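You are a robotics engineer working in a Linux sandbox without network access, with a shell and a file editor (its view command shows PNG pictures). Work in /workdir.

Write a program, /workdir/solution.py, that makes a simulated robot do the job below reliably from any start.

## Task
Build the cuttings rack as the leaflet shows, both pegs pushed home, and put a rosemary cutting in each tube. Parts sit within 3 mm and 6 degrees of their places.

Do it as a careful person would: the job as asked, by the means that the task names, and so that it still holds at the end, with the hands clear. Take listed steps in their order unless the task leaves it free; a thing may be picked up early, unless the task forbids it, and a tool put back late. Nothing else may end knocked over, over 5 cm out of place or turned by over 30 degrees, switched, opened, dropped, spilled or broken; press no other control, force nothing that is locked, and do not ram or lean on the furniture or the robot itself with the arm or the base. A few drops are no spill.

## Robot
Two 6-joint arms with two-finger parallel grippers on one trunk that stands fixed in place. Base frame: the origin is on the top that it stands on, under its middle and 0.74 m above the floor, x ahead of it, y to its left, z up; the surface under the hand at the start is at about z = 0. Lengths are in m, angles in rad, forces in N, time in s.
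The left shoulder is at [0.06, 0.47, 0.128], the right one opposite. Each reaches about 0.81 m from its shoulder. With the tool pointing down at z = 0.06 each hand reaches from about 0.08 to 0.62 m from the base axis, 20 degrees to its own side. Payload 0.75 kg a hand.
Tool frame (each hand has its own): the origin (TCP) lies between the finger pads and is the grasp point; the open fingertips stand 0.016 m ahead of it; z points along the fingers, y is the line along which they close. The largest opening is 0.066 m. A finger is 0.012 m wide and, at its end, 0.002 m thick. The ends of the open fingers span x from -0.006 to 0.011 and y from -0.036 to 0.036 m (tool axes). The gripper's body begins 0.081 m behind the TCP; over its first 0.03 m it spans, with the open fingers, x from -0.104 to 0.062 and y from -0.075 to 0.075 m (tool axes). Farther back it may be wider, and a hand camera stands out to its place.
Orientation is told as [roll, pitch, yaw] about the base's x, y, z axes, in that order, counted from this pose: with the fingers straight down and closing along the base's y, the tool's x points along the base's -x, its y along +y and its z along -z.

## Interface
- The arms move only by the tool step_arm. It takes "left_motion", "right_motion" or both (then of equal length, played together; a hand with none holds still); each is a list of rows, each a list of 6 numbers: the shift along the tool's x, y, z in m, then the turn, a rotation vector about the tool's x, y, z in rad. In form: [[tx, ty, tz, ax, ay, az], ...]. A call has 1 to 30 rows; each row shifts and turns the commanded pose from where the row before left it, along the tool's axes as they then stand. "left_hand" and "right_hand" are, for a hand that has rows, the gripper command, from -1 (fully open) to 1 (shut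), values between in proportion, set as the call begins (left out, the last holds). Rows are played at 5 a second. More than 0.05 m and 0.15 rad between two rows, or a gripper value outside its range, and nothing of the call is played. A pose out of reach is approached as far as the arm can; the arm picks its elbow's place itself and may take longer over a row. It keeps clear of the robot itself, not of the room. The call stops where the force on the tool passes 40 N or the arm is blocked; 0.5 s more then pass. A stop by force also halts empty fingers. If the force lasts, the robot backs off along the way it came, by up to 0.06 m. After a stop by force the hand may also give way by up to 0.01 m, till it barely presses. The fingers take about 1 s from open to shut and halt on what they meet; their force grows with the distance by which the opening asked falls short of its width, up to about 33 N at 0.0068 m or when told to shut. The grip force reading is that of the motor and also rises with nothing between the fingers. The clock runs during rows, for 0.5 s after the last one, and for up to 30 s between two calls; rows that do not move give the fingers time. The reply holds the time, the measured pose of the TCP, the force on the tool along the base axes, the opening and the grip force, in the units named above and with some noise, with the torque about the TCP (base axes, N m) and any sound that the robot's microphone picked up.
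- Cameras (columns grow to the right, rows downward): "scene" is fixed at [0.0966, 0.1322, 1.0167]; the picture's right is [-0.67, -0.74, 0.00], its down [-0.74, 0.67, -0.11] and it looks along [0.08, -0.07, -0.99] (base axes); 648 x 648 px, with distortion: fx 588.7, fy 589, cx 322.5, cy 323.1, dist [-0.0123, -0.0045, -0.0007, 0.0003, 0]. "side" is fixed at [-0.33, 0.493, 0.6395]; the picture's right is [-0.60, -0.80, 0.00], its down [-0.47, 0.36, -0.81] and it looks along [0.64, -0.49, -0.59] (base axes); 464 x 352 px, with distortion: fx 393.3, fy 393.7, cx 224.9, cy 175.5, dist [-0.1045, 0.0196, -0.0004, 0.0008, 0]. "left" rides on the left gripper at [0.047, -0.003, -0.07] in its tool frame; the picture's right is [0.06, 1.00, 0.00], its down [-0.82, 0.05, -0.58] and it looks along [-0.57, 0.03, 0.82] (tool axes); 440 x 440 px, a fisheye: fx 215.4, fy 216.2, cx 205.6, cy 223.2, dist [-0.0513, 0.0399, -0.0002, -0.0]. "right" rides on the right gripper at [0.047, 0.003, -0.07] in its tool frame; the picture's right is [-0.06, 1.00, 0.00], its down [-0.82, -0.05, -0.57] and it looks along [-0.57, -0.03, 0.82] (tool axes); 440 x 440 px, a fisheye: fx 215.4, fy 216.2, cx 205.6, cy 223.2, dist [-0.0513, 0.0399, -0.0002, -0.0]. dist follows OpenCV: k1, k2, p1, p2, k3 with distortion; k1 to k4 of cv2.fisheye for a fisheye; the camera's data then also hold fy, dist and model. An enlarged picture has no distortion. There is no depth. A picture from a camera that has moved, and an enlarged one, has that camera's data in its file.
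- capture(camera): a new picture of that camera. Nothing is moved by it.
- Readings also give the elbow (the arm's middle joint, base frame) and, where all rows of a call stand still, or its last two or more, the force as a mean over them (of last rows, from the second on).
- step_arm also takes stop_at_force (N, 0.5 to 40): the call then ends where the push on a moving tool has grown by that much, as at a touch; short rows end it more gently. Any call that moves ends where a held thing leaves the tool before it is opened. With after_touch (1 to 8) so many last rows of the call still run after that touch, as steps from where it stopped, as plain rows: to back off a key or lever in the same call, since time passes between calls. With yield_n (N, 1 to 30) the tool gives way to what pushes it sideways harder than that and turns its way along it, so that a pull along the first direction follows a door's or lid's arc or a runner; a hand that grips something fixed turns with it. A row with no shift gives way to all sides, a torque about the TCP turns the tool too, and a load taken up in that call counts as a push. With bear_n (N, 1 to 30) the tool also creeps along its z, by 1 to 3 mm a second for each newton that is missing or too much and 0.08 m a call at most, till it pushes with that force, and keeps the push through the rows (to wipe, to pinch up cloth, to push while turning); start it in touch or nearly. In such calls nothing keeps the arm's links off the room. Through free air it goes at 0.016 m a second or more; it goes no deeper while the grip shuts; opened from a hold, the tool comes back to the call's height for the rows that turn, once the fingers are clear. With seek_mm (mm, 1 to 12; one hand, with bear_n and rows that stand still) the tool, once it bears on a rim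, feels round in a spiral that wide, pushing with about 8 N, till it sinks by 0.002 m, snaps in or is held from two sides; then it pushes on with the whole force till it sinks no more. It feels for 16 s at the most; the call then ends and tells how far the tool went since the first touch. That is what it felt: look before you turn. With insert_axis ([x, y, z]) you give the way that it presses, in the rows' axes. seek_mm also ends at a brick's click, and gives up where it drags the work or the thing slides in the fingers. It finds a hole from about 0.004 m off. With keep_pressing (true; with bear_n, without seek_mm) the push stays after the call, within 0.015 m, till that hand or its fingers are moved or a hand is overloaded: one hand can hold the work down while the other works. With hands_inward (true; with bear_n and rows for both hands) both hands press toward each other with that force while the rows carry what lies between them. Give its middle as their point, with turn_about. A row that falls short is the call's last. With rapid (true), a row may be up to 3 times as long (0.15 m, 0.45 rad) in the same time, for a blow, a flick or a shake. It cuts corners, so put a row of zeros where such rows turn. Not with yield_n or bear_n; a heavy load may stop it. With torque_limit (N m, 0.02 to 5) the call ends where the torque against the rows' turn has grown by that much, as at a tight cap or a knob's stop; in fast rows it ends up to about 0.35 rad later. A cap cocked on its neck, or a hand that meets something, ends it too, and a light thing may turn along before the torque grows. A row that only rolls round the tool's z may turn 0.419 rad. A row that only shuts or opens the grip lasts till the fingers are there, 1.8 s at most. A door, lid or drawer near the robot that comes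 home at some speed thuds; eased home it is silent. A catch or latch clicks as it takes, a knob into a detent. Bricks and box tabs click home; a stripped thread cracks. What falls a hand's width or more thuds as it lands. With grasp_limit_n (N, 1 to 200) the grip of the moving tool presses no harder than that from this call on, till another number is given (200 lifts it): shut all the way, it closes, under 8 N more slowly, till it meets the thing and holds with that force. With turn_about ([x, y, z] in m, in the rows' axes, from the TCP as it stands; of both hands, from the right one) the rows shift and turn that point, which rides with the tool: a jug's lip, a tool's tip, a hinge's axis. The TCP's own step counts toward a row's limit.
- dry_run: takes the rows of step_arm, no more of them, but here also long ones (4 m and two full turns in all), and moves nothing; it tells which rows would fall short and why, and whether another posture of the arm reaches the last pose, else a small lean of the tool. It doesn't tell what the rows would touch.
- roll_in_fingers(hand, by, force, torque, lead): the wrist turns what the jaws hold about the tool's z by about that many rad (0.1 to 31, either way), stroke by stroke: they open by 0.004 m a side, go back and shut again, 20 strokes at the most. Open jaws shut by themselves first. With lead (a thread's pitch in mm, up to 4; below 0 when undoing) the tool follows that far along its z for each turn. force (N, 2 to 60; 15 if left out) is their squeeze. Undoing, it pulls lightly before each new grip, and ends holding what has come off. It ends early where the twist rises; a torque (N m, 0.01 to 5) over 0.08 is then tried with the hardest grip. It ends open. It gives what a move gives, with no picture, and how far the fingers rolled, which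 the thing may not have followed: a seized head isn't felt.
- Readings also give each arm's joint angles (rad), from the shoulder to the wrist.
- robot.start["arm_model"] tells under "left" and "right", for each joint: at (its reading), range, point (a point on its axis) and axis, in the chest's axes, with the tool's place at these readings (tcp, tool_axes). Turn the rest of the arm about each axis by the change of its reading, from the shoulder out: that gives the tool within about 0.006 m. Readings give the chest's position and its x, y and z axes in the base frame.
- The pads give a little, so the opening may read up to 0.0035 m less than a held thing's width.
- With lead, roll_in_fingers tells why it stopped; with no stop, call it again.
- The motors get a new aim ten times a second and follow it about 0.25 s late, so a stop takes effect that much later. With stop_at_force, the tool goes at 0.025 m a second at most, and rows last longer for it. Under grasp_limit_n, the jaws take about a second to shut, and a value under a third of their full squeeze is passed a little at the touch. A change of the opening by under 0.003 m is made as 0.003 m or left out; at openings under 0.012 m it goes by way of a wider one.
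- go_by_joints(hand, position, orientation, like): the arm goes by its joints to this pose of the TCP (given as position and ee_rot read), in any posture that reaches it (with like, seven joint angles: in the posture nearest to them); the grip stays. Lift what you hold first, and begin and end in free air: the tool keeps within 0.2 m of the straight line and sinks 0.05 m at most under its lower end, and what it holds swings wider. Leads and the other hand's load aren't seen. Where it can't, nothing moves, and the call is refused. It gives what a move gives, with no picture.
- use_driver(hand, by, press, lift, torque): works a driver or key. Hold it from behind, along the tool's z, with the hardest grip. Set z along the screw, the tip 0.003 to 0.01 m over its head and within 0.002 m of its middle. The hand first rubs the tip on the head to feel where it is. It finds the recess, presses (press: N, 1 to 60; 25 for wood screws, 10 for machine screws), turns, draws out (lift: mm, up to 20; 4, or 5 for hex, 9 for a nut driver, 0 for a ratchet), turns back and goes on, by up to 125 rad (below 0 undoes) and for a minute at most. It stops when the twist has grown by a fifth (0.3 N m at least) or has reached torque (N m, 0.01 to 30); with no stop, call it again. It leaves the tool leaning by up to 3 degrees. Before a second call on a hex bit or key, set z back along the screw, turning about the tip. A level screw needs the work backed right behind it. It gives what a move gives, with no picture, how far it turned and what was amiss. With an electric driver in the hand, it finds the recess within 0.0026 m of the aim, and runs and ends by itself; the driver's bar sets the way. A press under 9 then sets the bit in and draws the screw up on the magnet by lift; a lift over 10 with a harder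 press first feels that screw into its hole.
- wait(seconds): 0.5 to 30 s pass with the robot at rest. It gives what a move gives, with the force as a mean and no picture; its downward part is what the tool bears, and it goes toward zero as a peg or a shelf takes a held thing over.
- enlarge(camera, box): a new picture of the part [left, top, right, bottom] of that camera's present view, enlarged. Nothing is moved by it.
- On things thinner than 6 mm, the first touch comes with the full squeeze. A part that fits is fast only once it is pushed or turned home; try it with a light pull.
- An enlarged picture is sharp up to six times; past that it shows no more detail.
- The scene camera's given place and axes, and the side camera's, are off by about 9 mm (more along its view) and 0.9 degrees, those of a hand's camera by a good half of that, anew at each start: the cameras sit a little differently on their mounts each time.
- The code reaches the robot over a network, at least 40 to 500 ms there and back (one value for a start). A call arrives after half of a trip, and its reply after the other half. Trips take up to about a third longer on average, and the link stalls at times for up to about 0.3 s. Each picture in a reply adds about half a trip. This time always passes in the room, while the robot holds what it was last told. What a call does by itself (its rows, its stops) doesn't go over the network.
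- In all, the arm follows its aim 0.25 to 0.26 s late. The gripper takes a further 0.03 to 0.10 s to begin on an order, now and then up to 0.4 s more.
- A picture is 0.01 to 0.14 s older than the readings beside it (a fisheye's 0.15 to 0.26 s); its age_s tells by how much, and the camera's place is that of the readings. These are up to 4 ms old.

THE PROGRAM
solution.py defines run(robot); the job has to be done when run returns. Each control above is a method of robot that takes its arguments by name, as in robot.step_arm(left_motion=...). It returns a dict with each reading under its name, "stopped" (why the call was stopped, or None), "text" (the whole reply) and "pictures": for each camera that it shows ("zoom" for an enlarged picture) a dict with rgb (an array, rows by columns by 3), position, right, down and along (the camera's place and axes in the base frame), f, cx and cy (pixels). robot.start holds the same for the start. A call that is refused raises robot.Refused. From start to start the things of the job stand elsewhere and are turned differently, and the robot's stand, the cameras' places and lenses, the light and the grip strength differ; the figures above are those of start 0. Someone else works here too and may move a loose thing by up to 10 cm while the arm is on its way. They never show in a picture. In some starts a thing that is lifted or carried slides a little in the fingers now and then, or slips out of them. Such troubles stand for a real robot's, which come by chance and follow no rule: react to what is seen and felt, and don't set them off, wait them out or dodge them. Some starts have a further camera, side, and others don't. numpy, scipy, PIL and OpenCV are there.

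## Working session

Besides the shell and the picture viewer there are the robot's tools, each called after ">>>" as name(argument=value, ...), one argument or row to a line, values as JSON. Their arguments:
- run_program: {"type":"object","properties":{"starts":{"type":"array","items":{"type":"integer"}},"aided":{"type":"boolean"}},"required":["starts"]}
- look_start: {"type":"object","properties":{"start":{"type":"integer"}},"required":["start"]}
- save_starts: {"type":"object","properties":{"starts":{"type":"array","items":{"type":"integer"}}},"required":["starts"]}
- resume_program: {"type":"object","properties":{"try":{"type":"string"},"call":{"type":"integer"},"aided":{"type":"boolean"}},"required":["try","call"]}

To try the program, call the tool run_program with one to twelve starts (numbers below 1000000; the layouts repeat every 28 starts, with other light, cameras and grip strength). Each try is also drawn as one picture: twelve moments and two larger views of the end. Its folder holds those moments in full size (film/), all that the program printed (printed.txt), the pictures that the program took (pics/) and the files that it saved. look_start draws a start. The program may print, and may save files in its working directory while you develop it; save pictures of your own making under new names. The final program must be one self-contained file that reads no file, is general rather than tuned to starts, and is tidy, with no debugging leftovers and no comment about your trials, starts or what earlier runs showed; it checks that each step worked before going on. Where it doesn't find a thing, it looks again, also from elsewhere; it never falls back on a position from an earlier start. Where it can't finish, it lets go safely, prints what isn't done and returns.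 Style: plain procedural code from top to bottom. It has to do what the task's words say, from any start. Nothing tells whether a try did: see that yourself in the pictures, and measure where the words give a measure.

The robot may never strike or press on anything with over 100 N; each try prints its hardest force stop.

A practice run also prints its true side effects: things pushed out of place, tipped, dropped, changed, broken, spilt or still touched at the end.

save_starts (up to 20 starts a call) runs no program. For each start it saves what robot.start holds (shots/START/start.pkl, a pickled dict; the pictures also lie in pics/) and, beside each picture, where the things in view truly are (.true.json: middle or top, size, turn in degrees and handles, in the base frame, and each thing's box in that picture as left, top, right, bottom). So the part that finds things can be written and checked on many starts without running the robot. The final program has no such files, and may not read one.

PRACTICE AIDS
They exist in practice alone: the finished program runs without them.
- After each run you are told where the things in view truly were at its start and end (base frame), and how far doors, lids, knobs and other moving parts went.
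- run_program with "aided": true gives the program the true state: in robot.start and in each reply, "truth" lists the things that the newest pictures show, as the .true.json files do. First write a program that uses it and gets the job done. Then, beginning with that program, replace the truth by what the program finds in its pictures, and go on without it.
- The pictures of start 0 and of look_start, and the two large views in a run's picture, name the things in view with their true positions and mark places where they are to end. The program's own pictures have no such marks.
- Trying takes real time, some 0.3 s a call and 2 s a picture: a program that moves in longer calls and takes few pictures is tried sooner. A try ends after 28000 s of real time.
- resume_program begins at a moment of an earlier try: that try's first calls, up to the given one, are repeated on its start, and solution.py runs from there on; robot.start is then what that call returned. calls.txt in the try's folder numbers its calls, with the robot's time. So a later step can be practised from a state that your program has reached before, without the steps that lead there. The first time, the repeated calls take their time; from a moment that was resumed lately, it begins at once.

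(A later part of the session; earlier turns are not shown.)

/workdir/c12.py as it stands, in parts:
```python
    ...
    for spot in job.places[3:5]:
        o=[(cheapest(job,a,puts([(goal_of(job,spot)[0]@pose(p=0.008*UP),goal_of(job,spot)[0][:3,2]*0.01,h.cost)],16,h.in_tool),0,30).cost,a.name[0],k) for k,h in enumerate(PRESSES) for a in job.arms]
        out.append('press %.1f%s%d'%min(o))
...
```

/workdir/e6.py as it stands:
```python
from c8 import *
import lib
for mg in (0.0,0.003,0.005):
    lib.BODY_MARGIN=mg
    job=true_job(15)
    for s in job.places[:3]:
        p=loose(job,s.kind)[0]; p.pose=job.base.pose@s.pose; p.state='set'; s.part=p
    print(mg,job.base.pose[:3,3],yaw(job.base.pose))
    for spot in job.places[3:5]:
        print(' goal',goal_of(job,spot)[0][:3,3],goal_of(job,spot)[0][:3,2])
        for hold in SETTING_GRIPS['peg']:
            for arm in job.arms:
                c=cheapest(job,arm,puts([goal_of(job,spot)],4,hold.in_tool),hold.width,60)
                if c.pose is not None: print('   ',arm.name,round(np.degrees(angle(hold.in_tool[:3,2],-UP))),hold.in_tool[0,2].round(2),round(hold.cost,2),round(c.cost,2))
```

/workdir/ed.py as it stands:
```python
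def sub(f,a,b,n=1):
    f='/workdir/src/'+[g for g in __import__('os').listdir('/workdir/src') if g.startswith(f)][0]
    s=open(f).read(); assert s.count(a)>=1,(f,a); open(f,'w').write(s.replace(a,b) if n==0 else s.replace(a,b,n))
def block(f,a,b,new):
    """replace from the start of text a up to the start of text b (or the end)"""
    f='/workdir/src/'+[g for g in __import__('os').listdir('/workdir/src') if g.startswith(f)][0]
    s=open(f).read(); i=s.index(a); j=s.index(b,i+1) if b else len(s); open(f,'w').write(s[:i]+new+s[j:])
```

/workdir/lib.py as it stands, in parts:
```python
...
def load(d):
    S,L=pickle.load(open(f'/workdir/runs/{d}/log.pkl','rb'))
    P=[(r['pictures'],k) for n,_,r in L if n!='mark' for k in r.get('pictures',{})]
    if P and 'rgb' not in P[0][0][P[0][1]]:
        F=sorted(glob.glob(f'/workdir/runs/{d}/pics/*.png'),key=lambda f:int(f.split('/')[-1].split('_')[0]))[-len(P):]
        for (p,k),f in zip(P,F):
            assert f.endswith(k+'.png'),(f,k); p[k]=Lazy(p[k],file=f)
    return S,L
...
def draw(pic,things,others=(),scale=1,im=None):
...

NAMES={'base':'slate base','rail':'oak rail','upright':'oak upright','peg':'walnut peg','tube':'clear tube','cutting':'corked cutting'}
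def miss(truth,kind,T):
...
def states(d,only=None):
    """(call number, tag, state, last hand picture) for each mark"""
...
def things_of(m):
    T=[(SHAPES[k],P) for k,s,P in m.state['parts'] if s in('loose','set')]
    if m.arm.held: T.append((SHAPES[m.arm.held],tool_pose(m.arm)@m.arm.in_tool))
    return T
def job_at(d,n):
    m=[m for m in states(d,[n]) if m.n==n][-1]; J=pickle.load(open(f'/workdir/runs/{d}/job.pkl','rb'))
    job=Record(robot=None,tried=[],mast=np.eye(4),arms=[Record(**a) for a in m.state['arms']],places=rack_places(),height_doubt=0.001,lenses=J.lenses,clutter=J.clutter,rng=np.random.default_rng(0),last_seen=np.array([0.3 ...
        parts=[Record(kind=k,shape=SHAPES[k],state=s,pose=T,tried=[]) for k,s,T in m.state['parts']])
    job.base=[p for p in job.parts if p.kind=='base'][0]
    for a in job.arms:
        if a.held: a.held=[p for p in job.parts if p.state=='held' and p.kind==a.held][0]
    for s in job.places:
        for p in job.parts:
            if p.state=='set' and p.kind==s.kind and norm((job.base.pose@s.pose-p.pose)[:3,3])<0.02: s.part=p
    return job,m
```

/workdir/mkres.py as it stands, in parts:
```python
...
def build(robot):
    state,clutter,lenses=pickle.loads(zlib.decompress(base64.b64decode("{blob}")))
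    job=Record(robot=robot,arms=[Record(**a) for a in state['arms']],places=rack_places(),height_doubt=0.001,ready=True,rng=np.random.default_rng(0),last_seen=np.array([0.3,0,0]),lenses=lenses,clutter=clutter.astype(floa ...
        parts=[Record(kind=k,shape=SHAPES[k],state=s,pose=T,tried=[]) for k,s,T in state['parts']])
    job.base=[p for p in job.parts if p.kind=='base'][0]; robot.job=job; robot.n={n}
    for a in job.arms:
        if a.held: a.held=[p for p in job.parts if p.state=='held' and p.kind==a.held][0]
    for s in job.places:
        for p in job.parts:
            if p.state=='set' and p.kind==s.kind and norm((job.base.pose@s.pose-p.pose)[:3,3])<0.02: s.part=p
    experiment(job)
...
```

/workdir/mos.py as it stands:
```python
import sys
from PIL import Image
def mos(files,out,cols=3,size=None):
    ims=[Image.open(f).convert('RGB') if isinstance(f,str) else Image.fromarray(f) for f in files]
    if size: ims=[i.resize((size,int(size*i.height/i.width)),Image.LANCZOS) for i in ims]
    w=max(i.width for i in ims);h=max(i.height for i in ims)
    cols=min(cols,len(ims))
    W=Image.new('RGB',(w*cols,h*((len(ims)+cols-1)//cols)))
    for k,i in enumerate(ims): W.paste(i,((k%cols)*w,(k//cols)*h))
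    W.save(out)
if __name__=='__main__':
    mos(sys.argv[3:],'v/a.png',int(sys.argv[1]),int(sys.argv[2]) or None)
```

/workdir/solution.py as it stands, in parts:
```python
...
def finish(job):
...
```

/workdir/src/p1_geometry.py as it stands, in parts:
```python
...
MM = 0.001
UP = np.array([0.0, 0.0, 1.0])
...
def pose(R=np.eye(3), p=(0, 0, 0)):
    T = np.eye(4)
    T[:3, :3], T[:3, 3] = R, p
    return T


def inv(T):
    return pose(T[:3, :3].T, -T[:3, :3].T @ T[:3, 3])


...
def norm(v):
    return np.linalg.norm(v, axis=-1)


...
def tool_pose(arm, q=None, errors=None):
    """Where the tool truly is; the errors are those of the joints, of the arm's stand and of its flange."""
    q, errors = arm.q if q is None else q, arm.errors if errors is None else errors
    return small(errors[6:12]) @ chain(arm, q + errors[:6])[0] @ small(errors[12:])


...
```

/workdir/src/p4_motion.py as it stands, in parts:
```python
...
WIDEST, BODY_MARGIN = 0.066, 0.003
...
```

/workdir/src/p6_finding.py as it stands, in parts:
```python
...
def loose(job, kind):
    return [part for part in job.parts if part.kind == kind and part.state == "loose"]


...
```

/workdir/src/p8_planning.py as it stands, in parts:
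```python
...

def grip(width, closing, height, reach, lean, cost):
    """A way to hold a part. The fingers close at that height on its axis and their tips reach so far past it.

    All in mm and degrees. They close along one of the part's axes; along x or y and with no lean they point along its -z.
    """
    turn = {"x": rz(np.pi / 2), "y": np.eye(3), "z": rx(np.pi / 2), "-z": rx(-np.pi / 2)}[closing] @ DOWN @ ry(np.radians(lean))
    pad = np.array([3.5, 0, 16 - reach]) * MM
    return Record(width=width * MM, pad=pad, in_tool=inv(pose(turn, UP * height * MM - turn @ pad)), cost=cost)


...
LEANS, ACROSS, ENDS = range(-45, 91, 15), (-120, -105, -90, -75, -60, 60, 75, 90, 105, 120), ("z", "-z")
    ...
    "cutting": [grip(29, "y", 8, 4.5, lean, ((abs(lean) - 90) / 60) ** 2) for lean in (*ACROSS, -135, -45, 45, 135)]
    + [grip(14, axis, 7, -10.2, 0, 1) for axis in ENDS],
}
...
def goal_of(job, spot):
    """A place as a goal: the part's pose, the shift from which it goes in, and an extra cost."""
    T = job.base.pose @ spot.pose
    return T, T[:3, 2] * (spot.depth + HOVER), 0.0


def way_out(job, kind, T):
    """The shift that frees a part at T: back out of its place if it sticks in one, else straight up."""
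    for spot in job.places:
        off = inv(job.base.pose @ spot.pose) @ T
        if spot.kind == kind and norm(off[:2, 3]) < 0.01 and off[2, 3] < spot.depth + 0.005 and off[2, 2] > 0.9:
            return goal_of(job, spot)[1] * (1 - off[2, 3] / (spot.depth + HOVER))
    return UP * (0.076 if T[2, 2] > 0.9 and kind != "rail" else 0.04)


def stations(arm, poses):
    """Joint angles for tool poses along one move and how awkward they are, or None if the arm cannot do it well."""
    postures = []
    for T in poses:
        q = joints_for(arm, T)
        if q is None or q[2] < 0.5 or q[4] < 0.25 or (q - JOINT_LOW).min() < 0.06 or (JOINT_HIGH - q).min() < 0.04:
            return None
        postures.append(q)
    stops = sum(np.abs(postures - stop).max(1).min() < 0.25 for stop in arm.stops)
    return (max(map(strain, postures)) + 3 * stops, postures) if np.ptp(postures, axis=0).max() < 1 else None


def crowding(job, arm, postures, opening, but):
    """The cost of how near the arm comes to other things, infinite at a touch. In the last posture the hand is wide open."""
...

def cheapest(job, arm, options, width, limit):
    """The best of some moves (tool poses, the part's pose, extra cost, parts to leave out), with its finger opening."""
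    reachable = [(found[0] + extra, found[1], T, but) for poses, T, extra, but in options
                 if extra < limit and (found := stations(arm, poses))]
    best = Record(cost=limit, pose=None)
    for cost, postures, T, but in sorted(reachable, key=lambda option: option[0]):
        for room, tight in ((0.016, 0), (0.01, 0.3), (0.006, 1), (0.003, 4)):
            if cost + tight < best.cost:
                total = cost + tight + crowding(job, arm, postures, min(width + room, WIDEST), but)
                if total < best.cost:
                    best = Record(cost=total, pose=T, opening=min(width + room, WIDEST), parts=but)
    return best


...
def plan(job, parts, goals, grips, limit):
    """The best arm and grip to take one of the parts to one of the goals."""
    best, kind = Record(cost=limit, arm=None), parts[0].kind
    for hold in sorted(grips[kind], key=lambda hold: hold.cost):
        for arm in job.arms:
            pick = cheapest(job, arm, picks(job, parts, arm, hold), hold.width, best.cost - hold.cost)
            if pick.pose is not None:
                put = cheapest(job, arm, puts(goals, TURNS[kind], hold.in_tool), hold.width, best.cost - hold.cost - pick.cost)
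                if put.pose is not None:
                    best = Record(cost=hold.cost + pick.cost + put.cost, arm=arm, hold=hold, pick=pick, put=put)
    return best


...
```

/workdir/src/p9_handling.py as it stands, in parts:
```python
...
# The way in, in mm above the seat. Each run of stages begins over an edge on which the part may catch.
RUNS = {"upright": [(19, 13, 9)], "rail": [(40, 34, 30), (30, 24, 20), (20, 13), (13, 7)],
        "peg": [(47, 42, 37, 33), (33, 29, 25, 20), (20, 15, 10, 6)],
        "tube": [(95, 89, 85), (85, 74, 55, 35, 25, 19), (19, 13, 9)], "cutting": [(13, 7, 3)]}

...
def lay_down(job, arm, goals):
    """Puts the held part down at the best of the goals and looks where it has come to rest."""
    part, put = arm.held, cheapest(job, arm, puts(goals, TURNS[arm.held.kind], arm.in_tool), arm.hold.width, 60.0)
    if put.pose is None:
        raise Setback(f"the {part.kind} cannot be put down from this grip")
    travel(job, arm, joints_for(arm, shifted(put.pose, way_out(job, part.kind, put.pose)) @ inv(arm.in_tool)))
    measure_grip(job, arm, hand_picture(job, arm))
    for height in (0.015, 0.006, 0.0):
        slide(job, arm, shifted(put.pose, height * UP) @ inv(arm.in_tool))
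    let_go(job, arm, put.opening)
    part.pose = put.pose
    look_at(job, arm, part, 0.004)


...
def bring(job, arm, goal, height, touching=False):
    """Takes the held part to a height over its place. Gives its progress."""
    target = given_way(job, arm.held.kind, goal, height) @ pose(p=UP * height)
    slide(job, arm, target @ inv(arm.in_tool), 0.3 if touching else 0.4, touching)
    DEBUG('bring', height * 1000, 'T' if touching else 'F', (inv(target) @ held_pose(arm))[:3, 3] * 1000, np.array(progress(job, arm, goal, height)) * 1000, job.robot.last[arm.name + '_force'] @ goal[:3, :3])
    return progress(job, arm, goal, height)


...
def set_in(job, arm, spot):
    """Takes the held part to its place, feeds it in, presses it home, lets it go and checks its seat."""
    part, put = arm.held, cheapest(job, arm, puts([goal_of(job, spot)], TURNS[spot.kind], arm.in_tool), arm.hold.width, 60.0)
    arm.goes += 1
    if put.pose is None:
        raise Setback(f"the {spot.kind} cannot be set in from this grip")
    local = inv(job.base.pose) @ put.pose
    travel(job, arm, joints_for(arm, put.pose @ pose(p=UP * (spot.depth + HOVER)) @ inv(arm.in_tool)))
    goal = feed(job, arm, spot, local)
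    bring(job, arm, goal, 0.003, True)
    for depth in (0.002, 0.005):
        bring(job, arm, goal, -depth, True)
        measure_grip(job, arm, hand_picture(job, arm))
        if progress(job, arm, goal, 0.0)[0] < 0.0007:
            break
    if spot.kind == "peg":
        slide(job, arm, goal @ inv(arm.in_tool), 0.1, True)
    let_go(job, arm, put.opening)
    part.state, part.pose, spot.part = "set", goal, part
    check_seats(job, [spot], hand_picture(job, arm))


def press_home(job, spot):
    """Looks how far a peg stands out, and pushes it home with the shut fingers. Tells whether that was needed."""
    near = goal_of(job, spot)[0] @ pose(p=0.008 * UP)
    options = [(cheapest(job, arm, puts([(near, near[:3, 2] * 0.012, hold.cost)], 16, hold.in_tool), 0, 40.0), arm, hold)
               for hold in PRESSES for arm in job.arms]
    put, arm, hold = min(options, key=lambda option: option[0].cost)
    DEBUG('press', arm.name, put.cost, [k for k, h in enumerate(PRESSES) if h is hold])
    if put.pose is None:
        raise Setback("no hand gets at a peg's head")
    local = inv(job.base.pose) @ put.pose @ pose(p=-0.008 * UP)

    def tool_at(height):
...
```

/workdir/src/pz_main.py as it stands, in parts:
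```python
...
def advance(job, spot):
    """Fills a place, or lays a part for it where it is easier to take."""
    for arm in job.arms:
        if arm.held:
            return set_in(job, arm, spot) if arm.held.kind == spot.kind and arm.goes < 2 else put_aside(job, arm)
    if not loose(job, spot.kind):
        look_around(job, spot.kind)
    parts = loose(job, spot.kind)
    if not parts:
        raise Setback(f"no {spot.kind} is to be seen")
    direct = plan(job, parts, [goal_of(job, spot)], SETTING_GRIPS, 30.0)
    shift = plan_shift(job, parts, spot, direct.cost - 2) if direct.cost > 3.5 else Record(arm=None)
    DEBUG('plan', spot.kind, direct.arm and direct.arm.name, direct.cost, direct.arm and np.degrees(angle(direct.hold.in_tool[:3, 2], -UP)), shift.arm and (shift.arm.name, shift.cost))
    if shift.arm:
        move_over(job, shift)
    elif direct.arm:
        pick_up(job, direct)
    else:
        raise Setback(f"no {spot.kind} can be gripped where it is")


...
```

View /workdir/v/a.png

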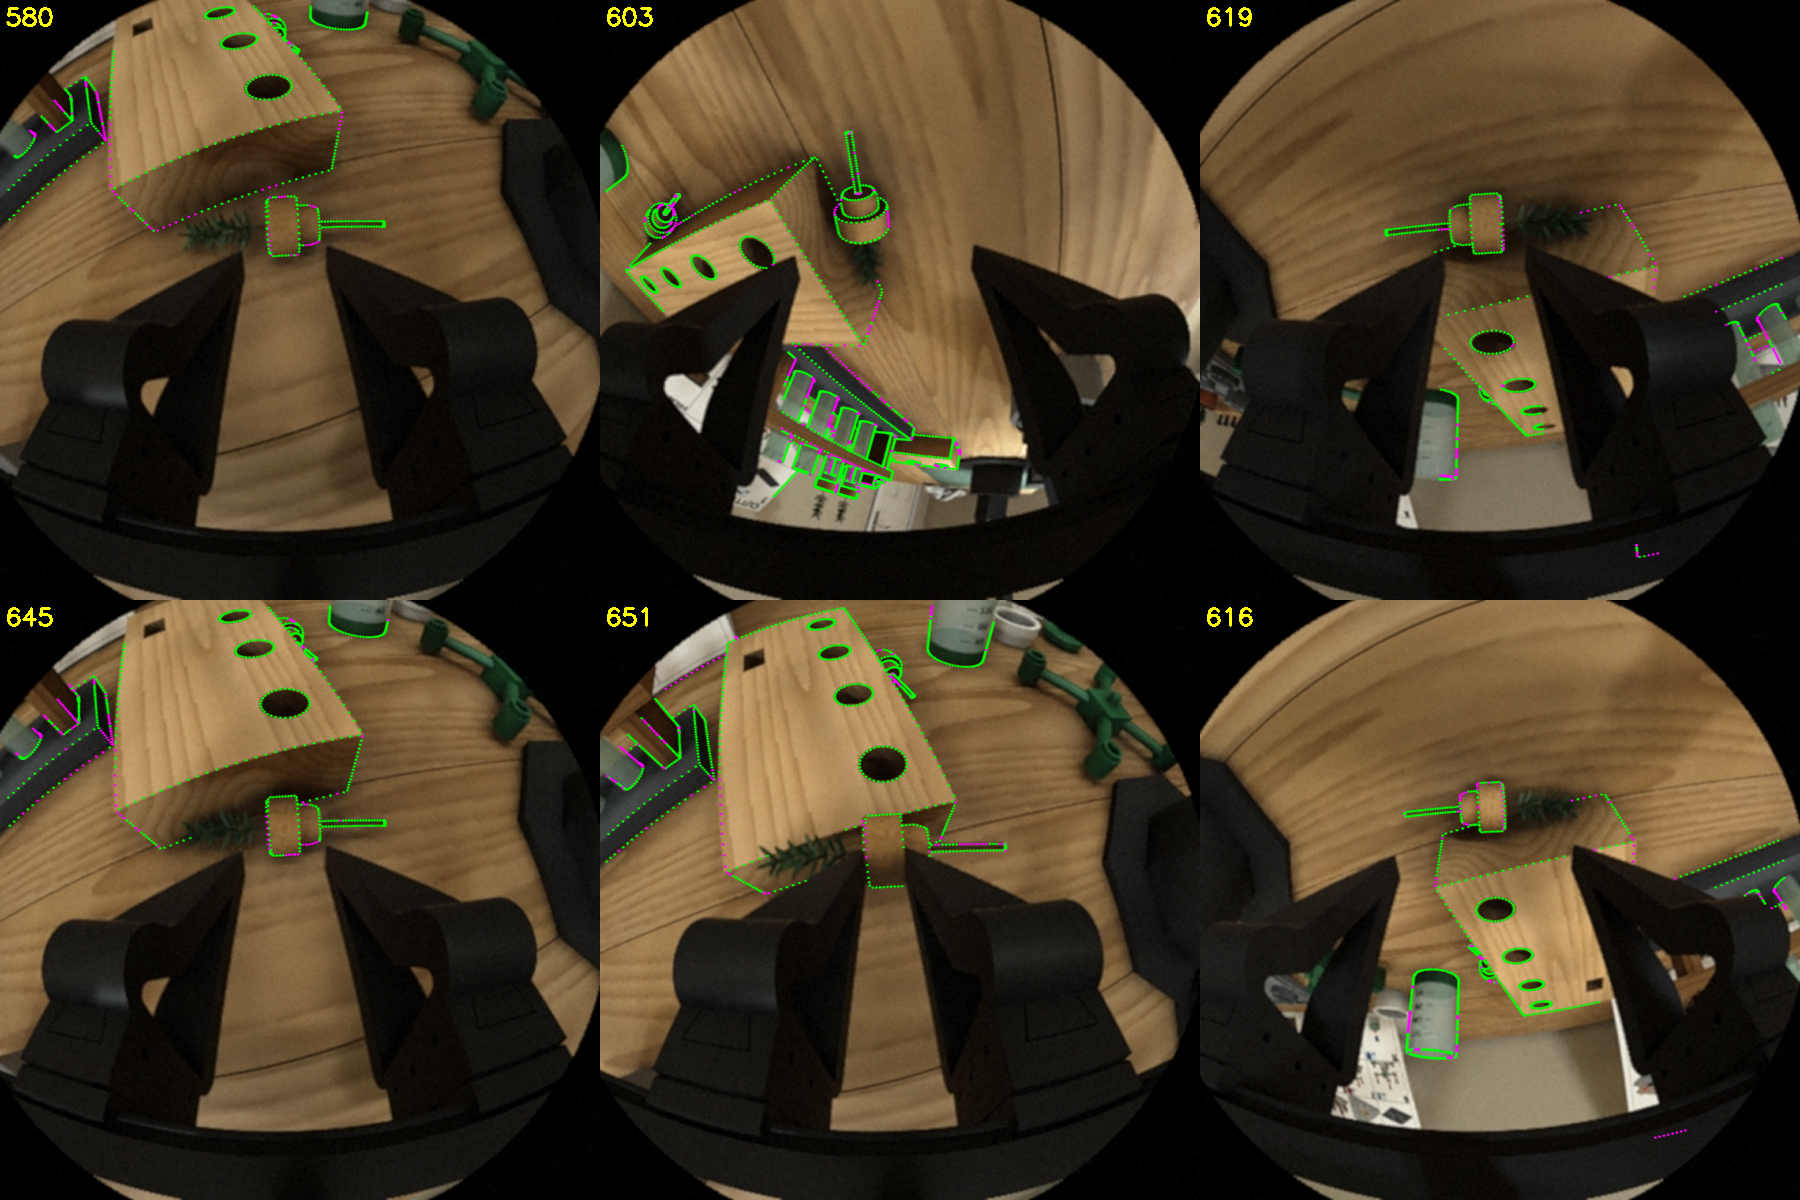

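```bash
cd /workdir; cat > e7.py <<'E'
from lib import *
import os
for d in sorted(os.listdir('runs')):
    if not d.startswith(('021','019')) or not os.path.exists(f'runs/{d}/debug.txt'): continue
    Ls=open(f'runs/{d}/debug.txt').read().split('\n')
    S,L=load(d); C=[e for e in L if e[0]!='mark']
    for i,l in enumerate(Ls):
        w=l.split()
        if len(w)>3 and w[2]=='closed' and 'cutting' in Ls[i-2] and float(w[3])<24:
            n=int(w[0]); r0=C[n-2][2]; r1=C[n-1][2]; a='right' if 'right_motion' in C[n-1][1] else 'left'
            print(d,n,a,'open',r0[a+'_opening'],'->',w[3],Ls[i-1].split('arrive')[1],'F',r0[a+'_force'],r1[a+'_force'],'rot',r0[a+'_ee_rot']); 
            for x in Ls[i+1:i+4]: print('     ',x[:40],'...',x[-60:])
E
python e7.py
```

```text
019_start8 671 left open 0.0258 -> 18.60  [1.36 0.74 0.36] F [-1.1, 12.8, -0.1] [-0.3, 9.9, 0.7] rot [-0.049, -0.44, -1.133]
      673 t1187 grip cutting [0.71, 0.7] 160 [ ... ting [0.71, 0.7] 160 [-0.8   0.13 -1.96] [ 0.14 -1.35  0.24]
      675 t1195 grip cutting [0.74, 0.73] 161  ... utting [0.74, 0.73] 161 [ 0.26 -0.01 -0.64] [0.   0.24 0.01]
      683 t1206 look cutting 0.64 [-1.    1.1  ... t1206 look cutting 0.64 [-1.    1.1  -0.89] [0.88 0.   0.15]
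021_start29 584 right open 0.0303 -> 0.00  [-1.23  0.26 -0.41] F [-1.3, 1.0, 3.3] [-1.2, 2.4, 1.0] rot [-0.003, 0.801, 2.855]
      585 t1004 setback the fingers did not cl ... 585 t1004 setback the fingers did not close on the cutting
      593 t1016 findrack [0.82, 0.37, 0.37, 0. ...  [0.82, 0.37, 0.37, 0.24, 0.34, 0.32, 0.21] [0.52 0.64 0.46]
      593 t1016 survey cutting holder 0.87 [-0 ... 593 t1016 survey cutting holder 0.87 [-0.01 -0.07 -0.  ]
021_start29 623 right open 0.03 -> 19.80  [ 0.41  0.68 -0.16] F [-1.4, -0.2, 2.4] [-2.2, 0.9, 12.5] rot [-0.009, -0.263, -0.267]
      624 t1103 setback the fingers did not cl ... 624 t1103 setback the fingers did not close on the cutting
      631 t1113 findrack [0.82, 0.36, 0.37, 0. ... 0.82, 0.36, 0.37, 0.24, 0.33, 0.22, 0.3] [-0.24  0.01  0.03]
      631 t1113 survey cutting holder 0.88 [-0 ... 631 t1113 survey cutting holder 0.88 [-0.01 -0.07 -0.01]
021_start29 649 right open 0.03 -> 13.50  [-0.48  0.38  0.15] F [-1.1, 1.1, 2.7] [-1.3, 0.1, 5.4] rot [-0.005, 0.799, 2.903]
      651 t1171 grip cutting [0.78, 0.78] [ 0. ... cutting [0.78, 0.78] [ 0.04 -0.17  0.39] [ 0.44  0.01 -0.2 ]
      652 t1180 setback the right arm was stop ... ng left the tool; the commanded pose is now the measured one
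      659 t1190 findrack [0.82, 0.36, 0.33, 0. ... .82, 0.36, 0.33, 0.24, 0.18, 0.24, 0.31] [-0.22  0.46  0.2 ]
021_start29 725 right open 0.0198 -> 13.50  [ 0.05 -0.35 -0.24] F [1.4, 0.7, 10.8] [-2.0, -0.7, 8.8] rot [0.004, 0.0, -1.381]
      727 t1343 grip cutting [0.64, 0.68] [-1. ... cutting [0.64, 0.68] [-1.1  -0.14  2.65] [-0.32 -0.13 -0.09]
      730 t1356 grip cutting [0.7, 0.72] [ 0.2 ...  cutting [0.7, 0.72] [ 0.24  0.03 -0.23] [-0.13  0.02  0.08]
      738 t1368 look cutting 0.67 [-1.02 -4.04 ... 68 look cutting 0.67 [-1.02 -4.04 -0.47] [-0.16  0.15  1.11]
021_start33 55 left open 0.0303 -> 13.60  [-0.24  0.22 -1.62] F [0.2, -2.9, 2.2] [0.9, -7.2, 2.1] rot [-0.012, 0.278, -0.574]
      57 t163 grip cutting [0.51, 0.56, 0.56,  ... 6, 0.57, 0.56, 0.56] [-2.47  0.32  7.69] [-0.32  0.17  0.34]
      59 t168 grip cutting [0.66, 0.66] [-0.07 ... cutting [0.66, 0.66] [-0.07  0.02 -0.21] [-0.16 -0.04  0.22]
      67 t180 look cutting 0.73 [ 3.89 -0.32 - ... 80 look cutting 0.73 [ 3.89 -0.32 -0.07] [ 0.21 -0.19  4.66]
021_start36 638 right open 0.0315 -> 14.00  [ 0.03 -0.36 -1.13] F [-0.7, 0.1, 2.9] [-0.9, -0.4, 5.5] rot [0.009, 0.279, -2.777]
      640 t1172 grip cutting [0.23, 0.44, 0.38 ... .4, 0.39, 0.39, 0.4] [-2.35  0.07  8.69] [-0.37  0.27  0.51]
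      642 t1182 grip cutting [0.53, 0.54] [-0. ... cutting [0.53, 0.54] [-0.31 -0.02  0.54] [-0.49 -0.03  0.8 ]
      650 t1194 look cutting 0.69 [  6.04 -18. ... look cutting 0.69 [  6.04 -18.03  -1.26] [-0.24  0.22  4.62]
021_start43 503 right open 0.03 -> 14.10  [-0.29 -1.01  0.36] F [0.8, 1.1, 1.5] [-2.9, -1.5, 5.4] rot [-0.028, 0.06, -1.602]
      505 t889 grip cutting [0.37, 0.48, 0.47, ... 7, 0.46, 0.49, 0.47] [-2.32 -0.24  6.  ] [-0.55 -0.23  0.55]
      508 t899 grip cutting [0.61, 0.61] [-0.0 ... cutting [0.61, 0.61] [-0.08 -0.17  0.02] [-0.31 -0.02  0.31]
      516 t910 look cutting 0.73 [-4.5  -3.28  ... 10 look cutting 0.73 [-4.5  -3.28 -0.52] [-0.01  0.56  3.14]
```

```bash
cd /workdir; cat > e8.py <<'E'
from lib import *
ims=[]
for d,ns in (('021_start33',(51,57,59)),('021_start36',(634,640,642)),('021_start43',(499,505,508))):
    M=states(d,ns)
    for n in ns:
        m=[m for m in M if m.n==n][-1]; im=draw(m.pic,things_of(m),scale=3)[400:1000,350:950].copy(); cv2.putText(im,d[-2:]+' '+str(n),(5,25),0,0.8,(255,255,0),2); ims.append(im)
        T=tool_pose(m.arm); print(d,n,T[:3,3]*1000,T[:3,2],[(t['centre'],t.get('tilt')) for t in m.truth if t['name']=='corked cutting' and norm(t['centre']-T[:3,3])<0.08])
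mos(ims,'v/a.png',3)
E
python e8.py
```

```text
021_start33 51 [96.129 -5.22  68.898] [-0.212  0.147 -0.966] [([0.08, 0.002, 0.014], 90)]
021_start33 57 [87.233  0.63  76.954] [-0.219  0.158 -0.963] [([0.079, 0.005, 0.054], 82)]
021_start33 59 [307.321 -42.45   88.4  ] [ 0.184 -0.187 -0.965] [([0.31, -0.045, 0.063], 84)]
021_start36 634 [ 105.932 -240.046   67.692] [ 0.241  0.106 -0.965] [([0.121, -0.222, 0.015], 90)]
021_start36 640 [ 112.611 -239.453   77.936] [ 0.241  0.1   -0.965] [([0.121, -0.225, 0.055], 81)]
021_start36 642 [361.645  37.416  89.913] [-0.351  0.371 -0.86 ] [([0.353, 0.057, 0.067], 84)]
021_start43 499 [ 426.635 -233.766   71.079] [-0.008  0.003 -1.   ] [([0.423, -0.237, 0.015], 90)]
021_start43 505 [ 425.733 -235.818   80.611] [ 0.001 -0.001 -1.   ] [([0.424, -0.238, 0.055], 84)]
021_start43 508 [346.522  42.522  87.452] [ 0.011  0.255 -0.967] [([0.351, 0.041, 0.062], 84)]
```

View /workdir/v/a.png

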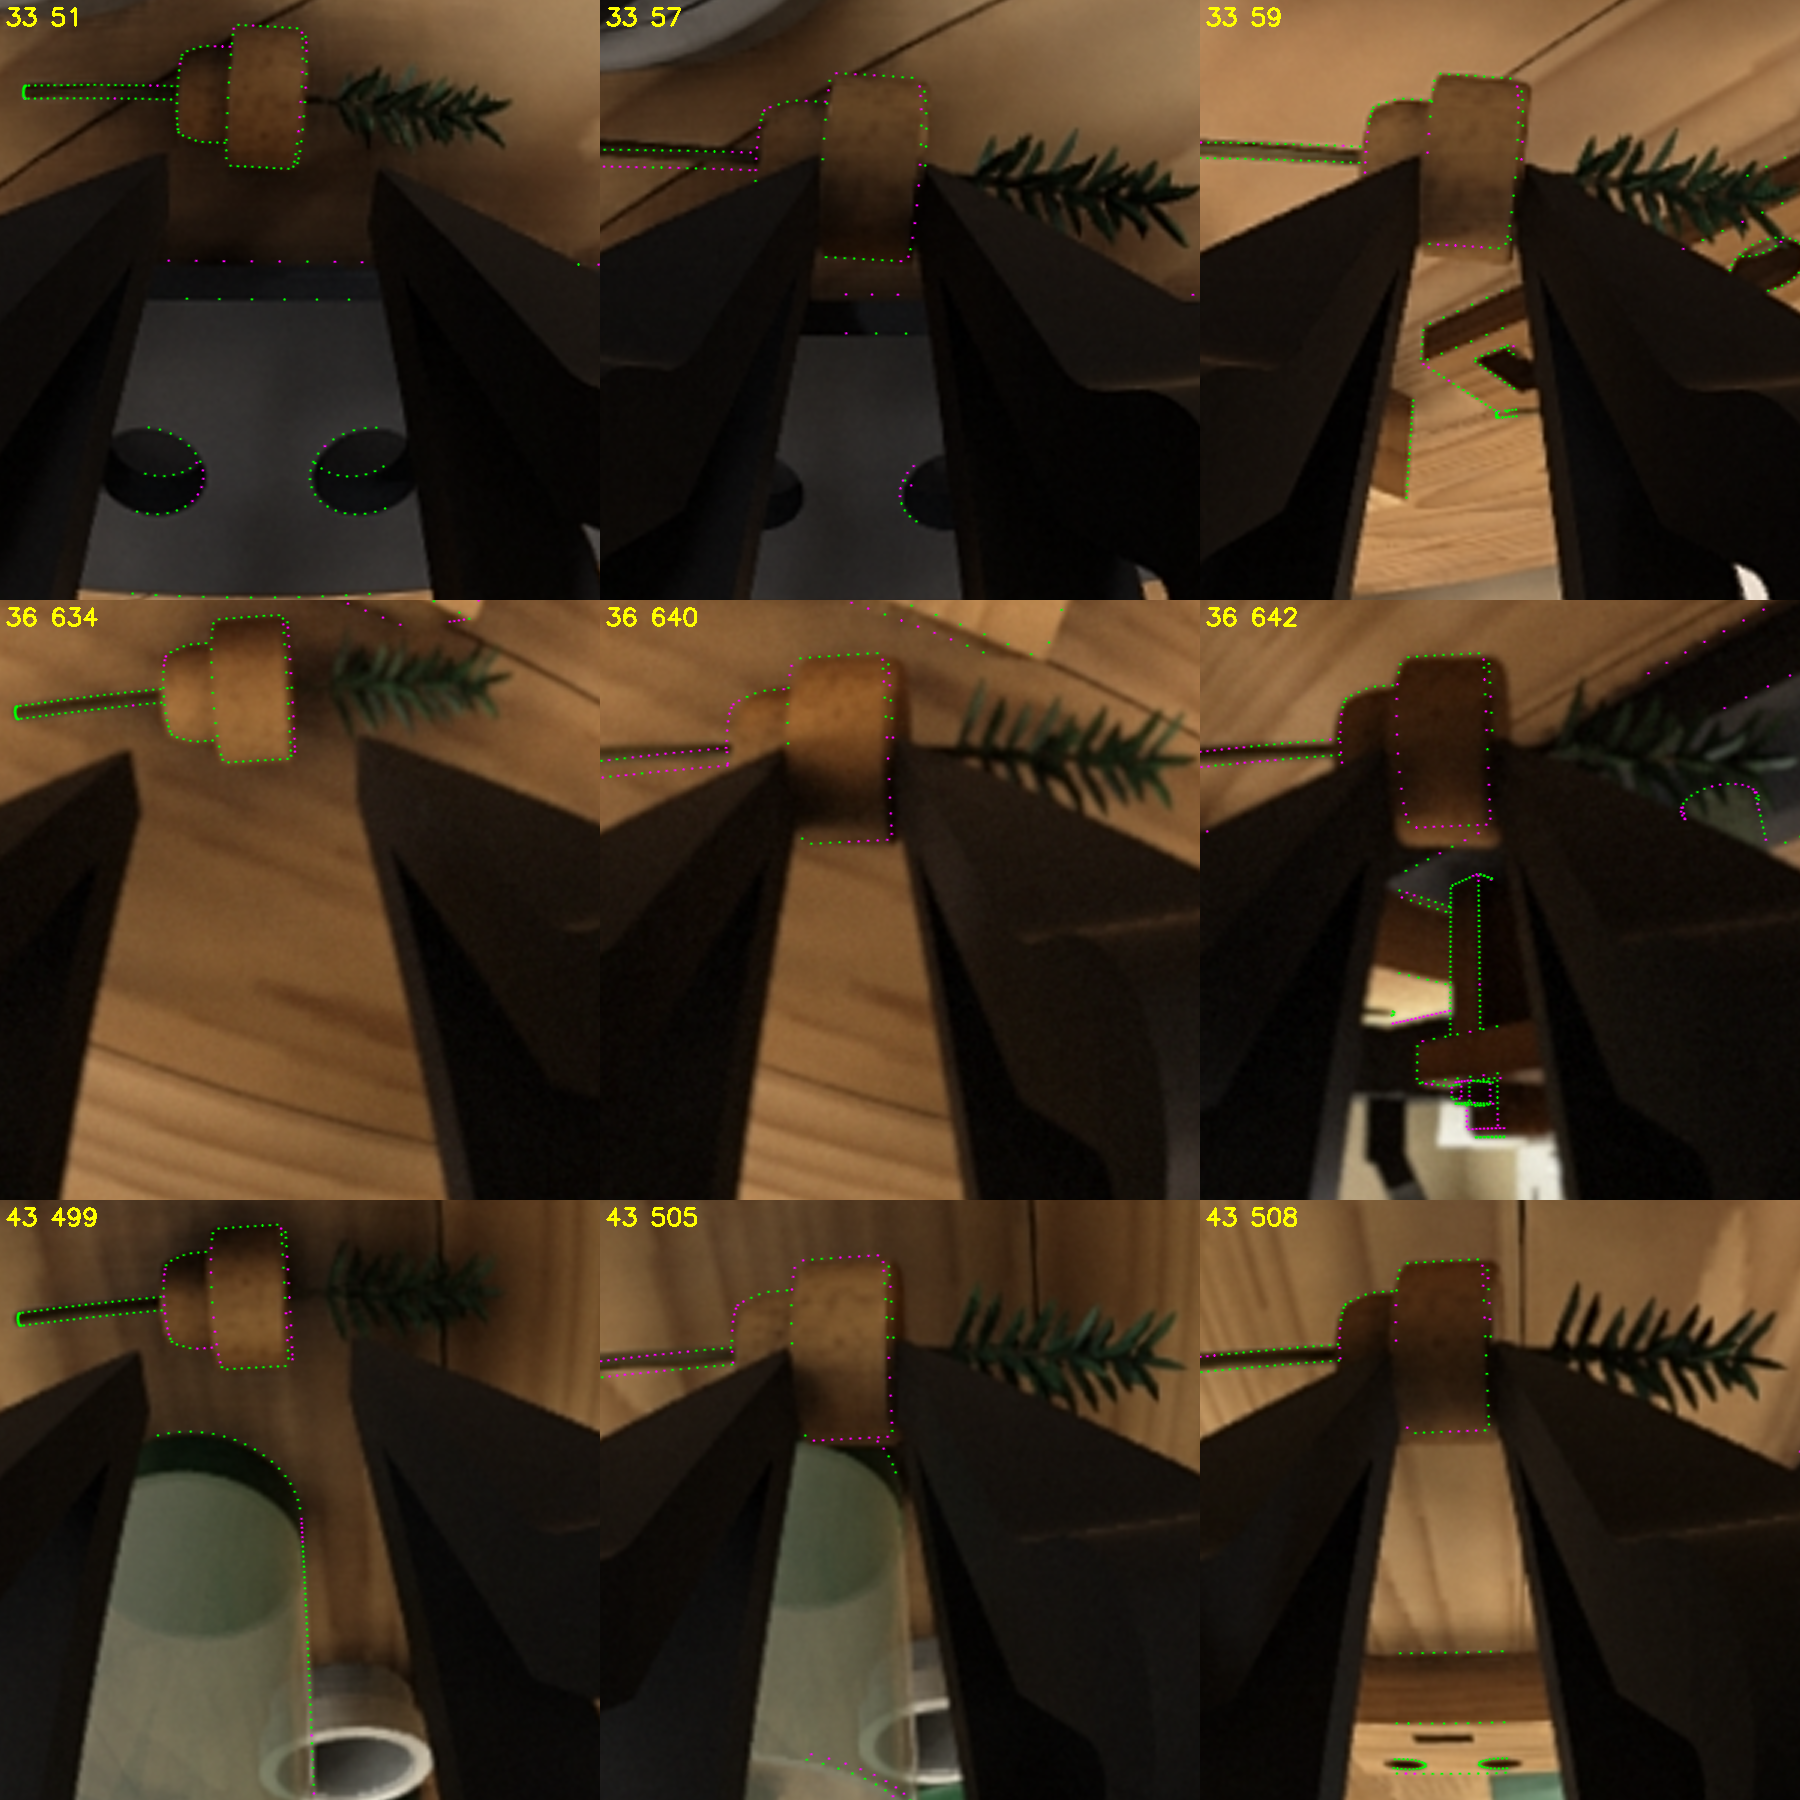

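```bash
cd /workdir; python - <<'E'
from ed import *
sub('p8','def grip(width, closing, height, reach, lean, cost):','def grip(width, closing, height, reach, lean, cost, widest=66):')
sub('p8','return Record(width=width * MM, pad=pad, in_tool=inv(pose(turn, UP * height * MM - turn @ pad)), cost=cost)',
        'in_tool = inv(pose(turn, UP * height * MM - turn @ pad))\n    return Record(width=width * MM, widest=widest * MM, pad=pad, in_tool=in_tool, cost=cost)')
sub('p8','''    + [grip(14, axis, 7, -10.2, 0, 1) for axis in ENDS],''','''    + [grip(24, axis, 2, -3.5, 0, 0.7, 32) for axis in ENDS] + [grip(14, axis, 7, -10.4, 0, 4, 24) for axis in ENDS],''')
sub('p8','def cheapest(job, arm, options, width, limit):','def cheapest(job, arm, options, hold, limit):')
sub('p8','''            if cost + tight < best.cost:
                total = cost + tight + crowding(job, arm, postures, min(width + room, WIDEST), but)
                if total < best.cost:
                    best = Record(cost=total, pose=T, opening=min(width + room, WIDEST), parts=but)
''','''            if cost + tight < best.cost:
                opening = min(hold.width + room, hold.widest)
                total = cost + tight + crowding(job, arm, postures, opening, but)
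                if total < best.cost:
                    best = Record(cost=total, pose=T, opening=opening, parts=but)
''')
sub('p8','hold), hold.width, ','hold), hold, ',0)
sub('p8','hold.in_tool), hold.width, ','hold.in_tool), hold, ',0)
sub('p9','arm.hold.width, 60.0','arm.hold, 60.0',0)
sub('p9','hold.in_tool), 0, 40.0)','hold.in_tool), hold, 40.0)')
sub('p9','(85, 74, 55, 35, 25, 19), (19, 13, 9)]','(85, 74, 55, 35, 25, 19), (19, 13, 8, 3)]')
sub('p9','{"upright": [(19, 13, 9)], "rail": [(40, 34, 30), (30, 24, 20), (20, 13), (13, 7)],','{"upright": [(19, 13, 9, 3)], "rail": [(40, 34, 30), (30, 24, 20), (20, 13), (13, 7, 3)],')
sub('p9','(20, 15, 10, 6)]','(20, 15, 10, 6, 3)]')
sub('p9','''    bring(job, arm, goal, 0.003, True)
    for depth''','''    for depth''')
block('p8','def way_out','def stations','''def sticks_in(job, spot, kind, T):
    """Whether a part at T sticks in a place, home or not."""
    off = inv(job.base.pose @ spot.pose) @ T
    return spot.kind == kind and norm(off[:2, 3]) < 0.01 and off[2, 3] < spot.depth + 0.005 and off[2, 2] > 0.9


def way_out(job, kind, T):
    """The shift that frees a part at T: back out of its place if it sticks in one, else straight up."""
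    for spot in job.places:
        if sticks_in(job, spot, kind, T):
            goal, way_in, _ = goal_of(job, spot)
            return way_in - goal[:3, 2] * (inv(goal) @ T)[2, 3]
    return UP * (0.076 if T[2, 2] > 0.9 and kind != "rail" else 0.04)


''')
sub('pz','''    parts = loose(job, spot.kind)
    if not parts:''','''    parts = [part for part in loose(job, spot.kind) if sticks_in(job, spot, part.kind, part.pose)] or loose(job, spot.kind)
    if not parts:''')
E
sed -i 's/h.in_tool),0,30)/h.in_tool),h,30)/' c12.py; sed -i 's/hold.in_tool),hold.width,60/hold.in_tool),hold,60/' e6.py; grep -n "cheapest" src/*.py | cut -c1-170
python - <<'E'
import re
s=open('/workdir/mkres.py').read()
s=s.replace("job=Record(robot=robot,arms=[Record(**a) for a in state['arms']],","job=Record(robot=robot,tried=[],mast=np.array({getattr(J,'mast',np.eye(4)).tolist()}),arms=[Record(**{{'stops':[],**a}}) for a in state['arms']],")
s=s.replace("        if a.held: a.held=","        if hasattr(a,'hold') and not hasattr(a.hold,'widest'): a.hold.widest=0.066\n        if a.held: a.held=")
open('/workdir/mkres.py','w').write(s)
s=open('/workdir/lib.py').read()
s=s.replace("arms=[Record(**a) for a in m.state['arms']],places","arms=[Record(**{'stops':[],**a}) for a in m.state['arms']],places")
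open('/workdir/lib.py','w').write(s)
E
ls dev; cat dev/x4.py | head -20; sed -n 570,580p runs/021_start29/calls.txt | cut -c1-100
(python c12.py $(seq 0 13) > v/c12a.txt 2>&1 &) ; timeout 570 python c12.py $(seq 14 27) > v/c12b.txt 2>&1; cat v/c12a.txt v/c12b.txt | cut -c1-220
```

```text
src/p8_planning.py:102:def cheapest(job, arm, options, hold, limit):
src/p8_planning.py:150:            pick = cheapest(job, arm, picks(job, parts, arm, hold), hold, best.cost - hold.cost)
src/p8_planning.py:152:                put = cheapest(job, arm, puts(goals, TURNS[kind], hold.in_tool), hold, best.cost - hold.cost - pick.cost)
src/p8_planning.py:183:            cost = cheapest(job, arm, picks(job, [part], arm, hold), hold, cost).cost
src/p9_handling.py:175:    part, put = arm.held, cheapest(job, arm, puts(goals, TURNS[arm.held.kind], arm.in_tool), arm.hold, 60.0)
src/p9_handling.py:269:    part, put = arm.held, cheapest(job, arm, puts([goal_of(job, spot)], TURNS[spot.kind], arm.in_tool), arm.hold, 60.0)
src/p9_handling.py:291:    options = [(cheapest(job, arm, puts([(near, near[:3, 2] * 0.012, hold.cost)], 16, hold.in_tool), hold, 40.0), arm, hold)
cam.py
dbg.py
e2.py
e3.py
e4.py
e5.py
e6.py
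e7.py
fit.py
kin.py
rec.py
shape.py
x.py
x1.py
x2.py
x3.py
x4.py
x5.py
def experiment(job):
    arm=job.arms[1]; lens=job.lenses['scene']; out=[]
    park(job,job.arms[0])
    for opening,roll in ((0.03,0),(0.03,np.pi/2),(0.066,0),(0.0,0)):
        set_fingers(job,arm,opening)
        p=np.array([0.2,0.08,0.3]); view=unit(p-lens.camera[:3,3]); z=unit(np.cross(view,np.cross([0.1,1,0],view))); x=-view
        T=pose(np.column_stack([x,np.cross(z,x),z])@rz(roll),p); q=joints_for(arm,T)
        if q is None: T=pose(np.column_stack([x,np.cross(z,x),z])@rz(-roll),p); q=joints_for(arm,T)
        DEBUG('q',q)
        travel(job,arm,q)
        for c,h in ((-0.06,75),(-0.2,150)):
            m=project(lens,apply(tool_pose(arm),(0,0,c))); box=[int(v) for v in (*(m-h),*(m+h))]
            pic=make_picture(job.robot.enlarge(camera='scene',box=box)['pictures']['zoom']); pic.camera=lens.camera@inv(make_picture(job.robot.capture(camera='scene')['pictures']['scene']).camera)@pic.camera
            out.append((pic,tool_pose(arm),arm.q,arm.opening))
    pickle.dump(out,open('out.pkl','wb'))
570 973.5 s step_arm
571 974.5 s step_arm
572 976.9 s step_arm
573 978.1 s step_arm
574 978.2 s capture
575 985.1 s step_arm
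576 990.4 s step_arm
577 990.5 s capture
578 993.1 s step_arm
579 995.1 s step_arm
580 995.2 s capture
0 uL45:3.4 [4.8->L90w28:1.1 0s] cR60:1.9 [30.0->R90w24:0.9 3s] cL60:0.2 [30.0->R90w24:1.1 3s] cR60:0.3 [30.0->R90w24:2.7 3s] cR60:0.3 press 0.1r0 press 0.3r0 19s
1 [4.0->L90w28:1.7 1s] cL75:0.9 cR75:3.8 [6.0->R90w24:3.1 5s] cL60:2.1 [30.0->R90w14:9.8 7s] cL60:2.3 press 0.5r3 press 0.5l3 25s
2 uL45:3.5 [9.2->L90w28:2.2 1s] cR60:1.9 [3.7->R75w29:1.0 2s] cR60:0.7 cR75:1.4 cR75:1.9 press 0.0l0 press 0.0l0 6s
3 [30.0->L90w28:1.2 1s] cR60:1.5 cR60:3.1 cR60:3.0 cR75:1.0 press 0.1l0 press 0.1r0 4s
4 pL90:2.6 cL75:0.5 cL75:0.9 cR60:1.8 [30.0->R120w29:1.0 4s] cL60:0.3 press 0.1l0 press 0.2l1 6s
5 EARLY[Rw24:1.0 [ 0.315 -0.05 ]] pL90:2.7 cL75:0.6 cR75:1.3 cR90:2.5 [8.3->R90w29:0.9 4s] cR60:0.2 press 0.0r0 press 0.1r0 13s
6 [30.0->L90w28:1.3 1s] cL75:0.4 cR60:0.6 cL60:0.8 cR60:1.3 press 0.1l0 press 0.2r1 3s
7 cR60:0.4 cR75:1.0 cR90:1.6 [4.5->R90w29:0.9 3s] cR60:0.1 press 0.2r1 press 0.1r0 7s
8 [5.6->L90w28:1.3 1s] cR60:0.9 [30.0->R105w29:0.7 4s] cL60:0.6 [30.0->R90w24:1.6 6s] cR60:0.3 [30.0->R90w29:2.2 6s] cR60:0.3 press 0.1l0 press 0.0r0 22s
9 [30.0->L90w28:1.8 1s] cR75:0.7 cR75:1.1 cR75:2.0 cR45:1.4 press 0.0r0 press 0.1r0 5s
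10 pL45:3.6 cL60:0.9 cR60:1.0 cR75:3.0 [30.0->R90w24:1.1 4s] cR60:0.2 press 0.1l0 press 0.0r0 10s
11 [6.7->L90w28:1.8 1s] cR60:0.3 [5.0->R90w24:1.2 6s] cR60:0.3 [30.0->R90w24:1.4 5s] cR60:0.2 [30.0->L90w24:2.3 5s] cR60:0.2 press 0.0l0 press 0.0r0 24s
12 [30.0->L90w28:1.0 1s] cL60:0.3 cR60:1.3 cR75:2.1 cR45:2.3 press 0.0l0 press 0.1l0 6s
14 [30.0->L90w28:0.6 1s] cR60:2.0 cR60:3.1 [3.6->R90w24:1.3 3s] cR60:0.6 [5.0->R90w24:1.8 3s] cR75:0.5 press 0.0r0 press 0.0l0 12s
15 pR105:3.1 pL60:3.2 cR60:0.8 cR75:1.0 cR60:1.2 [4.9->R90w24:1.5 5s] cR60:0.4 press 0.1l0 press 0.3r1 10s
16 [7.3->L90w28:0.8 1s] cL75:2.4 [5.3->R90w29:0.7 2s] cR60:0.2 [5.3->R90w24:1.1 3s] cR60:0.2 cR45:5.3 press 0.1l0 press 0.0l0 18s
17 cL75:0.2 cR60:0.5 [30.0->R90w29:0.8 3s] cL60:0.4 [30.0->R90w24:1.8 5s] cR60:0.4 press 0.0l0 press 0.0l0 13s
18 [30.0->L90w28:1.6 1s] cR60:1.4 [4.4->R90w29:0.6 3s] cR60:0.2 [30.0->L90w24:1.3 5s] cR60:0.2 [30.0->R90w24:2.3 6s] cR60:0.2 press 0.1l0 press 0.0r0 23s
19 [7.3->L90w28:1.0 1s] cR60:0.9 cR60:1.1 cR60:3.1 cR75:1.0 press 0.1r1 press 0.1l0 5s
20 pL60:2.6 cL75:0.3 [7.2->R105w29:1.0 4s] cL60:0.3 [30.0->R90w24:2.0 5s] cL60:0.5 [30.0->R90w24:1.9 4s] cR75:0.3 press 0.1l0 press 0.1r0 21s
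21 cR75:2.2 cR90:2.9 [4.3->R90w24:1.0 4s] cR60:0.3 cR75:2.9 press 0.0r0 press 0.0r0 10s
22 [30.0->L90w28:0.8 0s] cL60:0.6 cR60:0.5 [30.0->R120w29:1.1 2s] cL60:0.3 [30.0->L120w29:1.3 2s] cL60:0.3 press 0.0l0 press 0.1l1 7s
23 [30.0->L90w28:1.4 1s] cL60:0.1 cR60:3.0 [6.2->R120w29:1.4 2s] cL60:0.2 [30.0->R90w24:1.6 2s] cL60:0.4 press 0.7l3 press 0.1l0 8s
24 [30.0->L90w28:1.0 0s] cL75:1.1 cR60:1.2 [7.3->R75w29:1.1 2s] cR60:0.7 [6.6->R90w29:1.1 2s] cR60:0.4 press 0.0l0 press 0.0l0 8s
25 [5.7->R105w29:0.5 2s] cL60:0.1 [5.0->R90w24:1.4 4s] cR60:0.3 [5.7->R90w24:1.5 4s] cR75:0.5 [7.8->R90w24:1.5 4s] cR60:0.2 press 0.0r0 press 0.1l0 22s
26 [30.0->L90w28:1.8 1s] cL75:0.6 cL75:3.2 cR75:1.0 cR75:2.6 press 0.1l0 press 0.1r0 6s
27 pL60:3.4 cL75:0.4 cR60:0.7 cR60:3.2 cR75:1.7 press 0.1l0 press 0.2r1 4s
```

```bash
cd /workdir; grep -n "widest\|sticks_in\|out of reach" src/*.py | cut -c1-150; tail -1 v/c12a.txt | cut -c1-200; cat > dev/x6.py <<'E'
def experiment(job):
    finish(job)
E
python mkres.py 021_start29 574 dev/x6.py && ls -la solution.py
```

```text
src/p1_geometry.py:133:    """The joint readings at which the tool truly is at T, or None out of reach."""
src/p4_motion.py:112:        if reply["stopped"] or "out of reach" in reply["text"]:
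src/p4_motion.py:115:            raise Setback(f"the {arm.name} arm was stopped: {reply['stopped'] or 'out of reach'}")
src/p8_planning.py:3:def grip(width, closing, height, reach, lean, cost, widest=66):
src/p8_planning.py:11:    return Record(width=width * MM, widest=widest * MM, pad=pad, in_tool=in_tool, cost=cost)
src/p8_planning.py:65:def sticks_in(job, spot, kind, T):
src/p8_planning.py:74:        if sticks_in(job, spot, kind, T):
src/p8_planning.py:110:                opening = min(hold.width + room, hold.widest)
src/pz_main.py:110:    parts = [part for part in loose(job, spot.kind) if sticks_in(job, spot, part.kind, part.pose)] or loose(job, spot.kind)
13 [30.0->L90w28:1.3 1s] cR75:1.2 cR90:2.2 [5.0->R90w24:2.5 4s] cR60:0.3 [6.8->R90w24:2.6 4s] cR60:0.2 press 0.0r0 press 0.1r0 17s
-rw-r--r-- 1 agent agent 205530 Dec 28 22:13 solution.py
```

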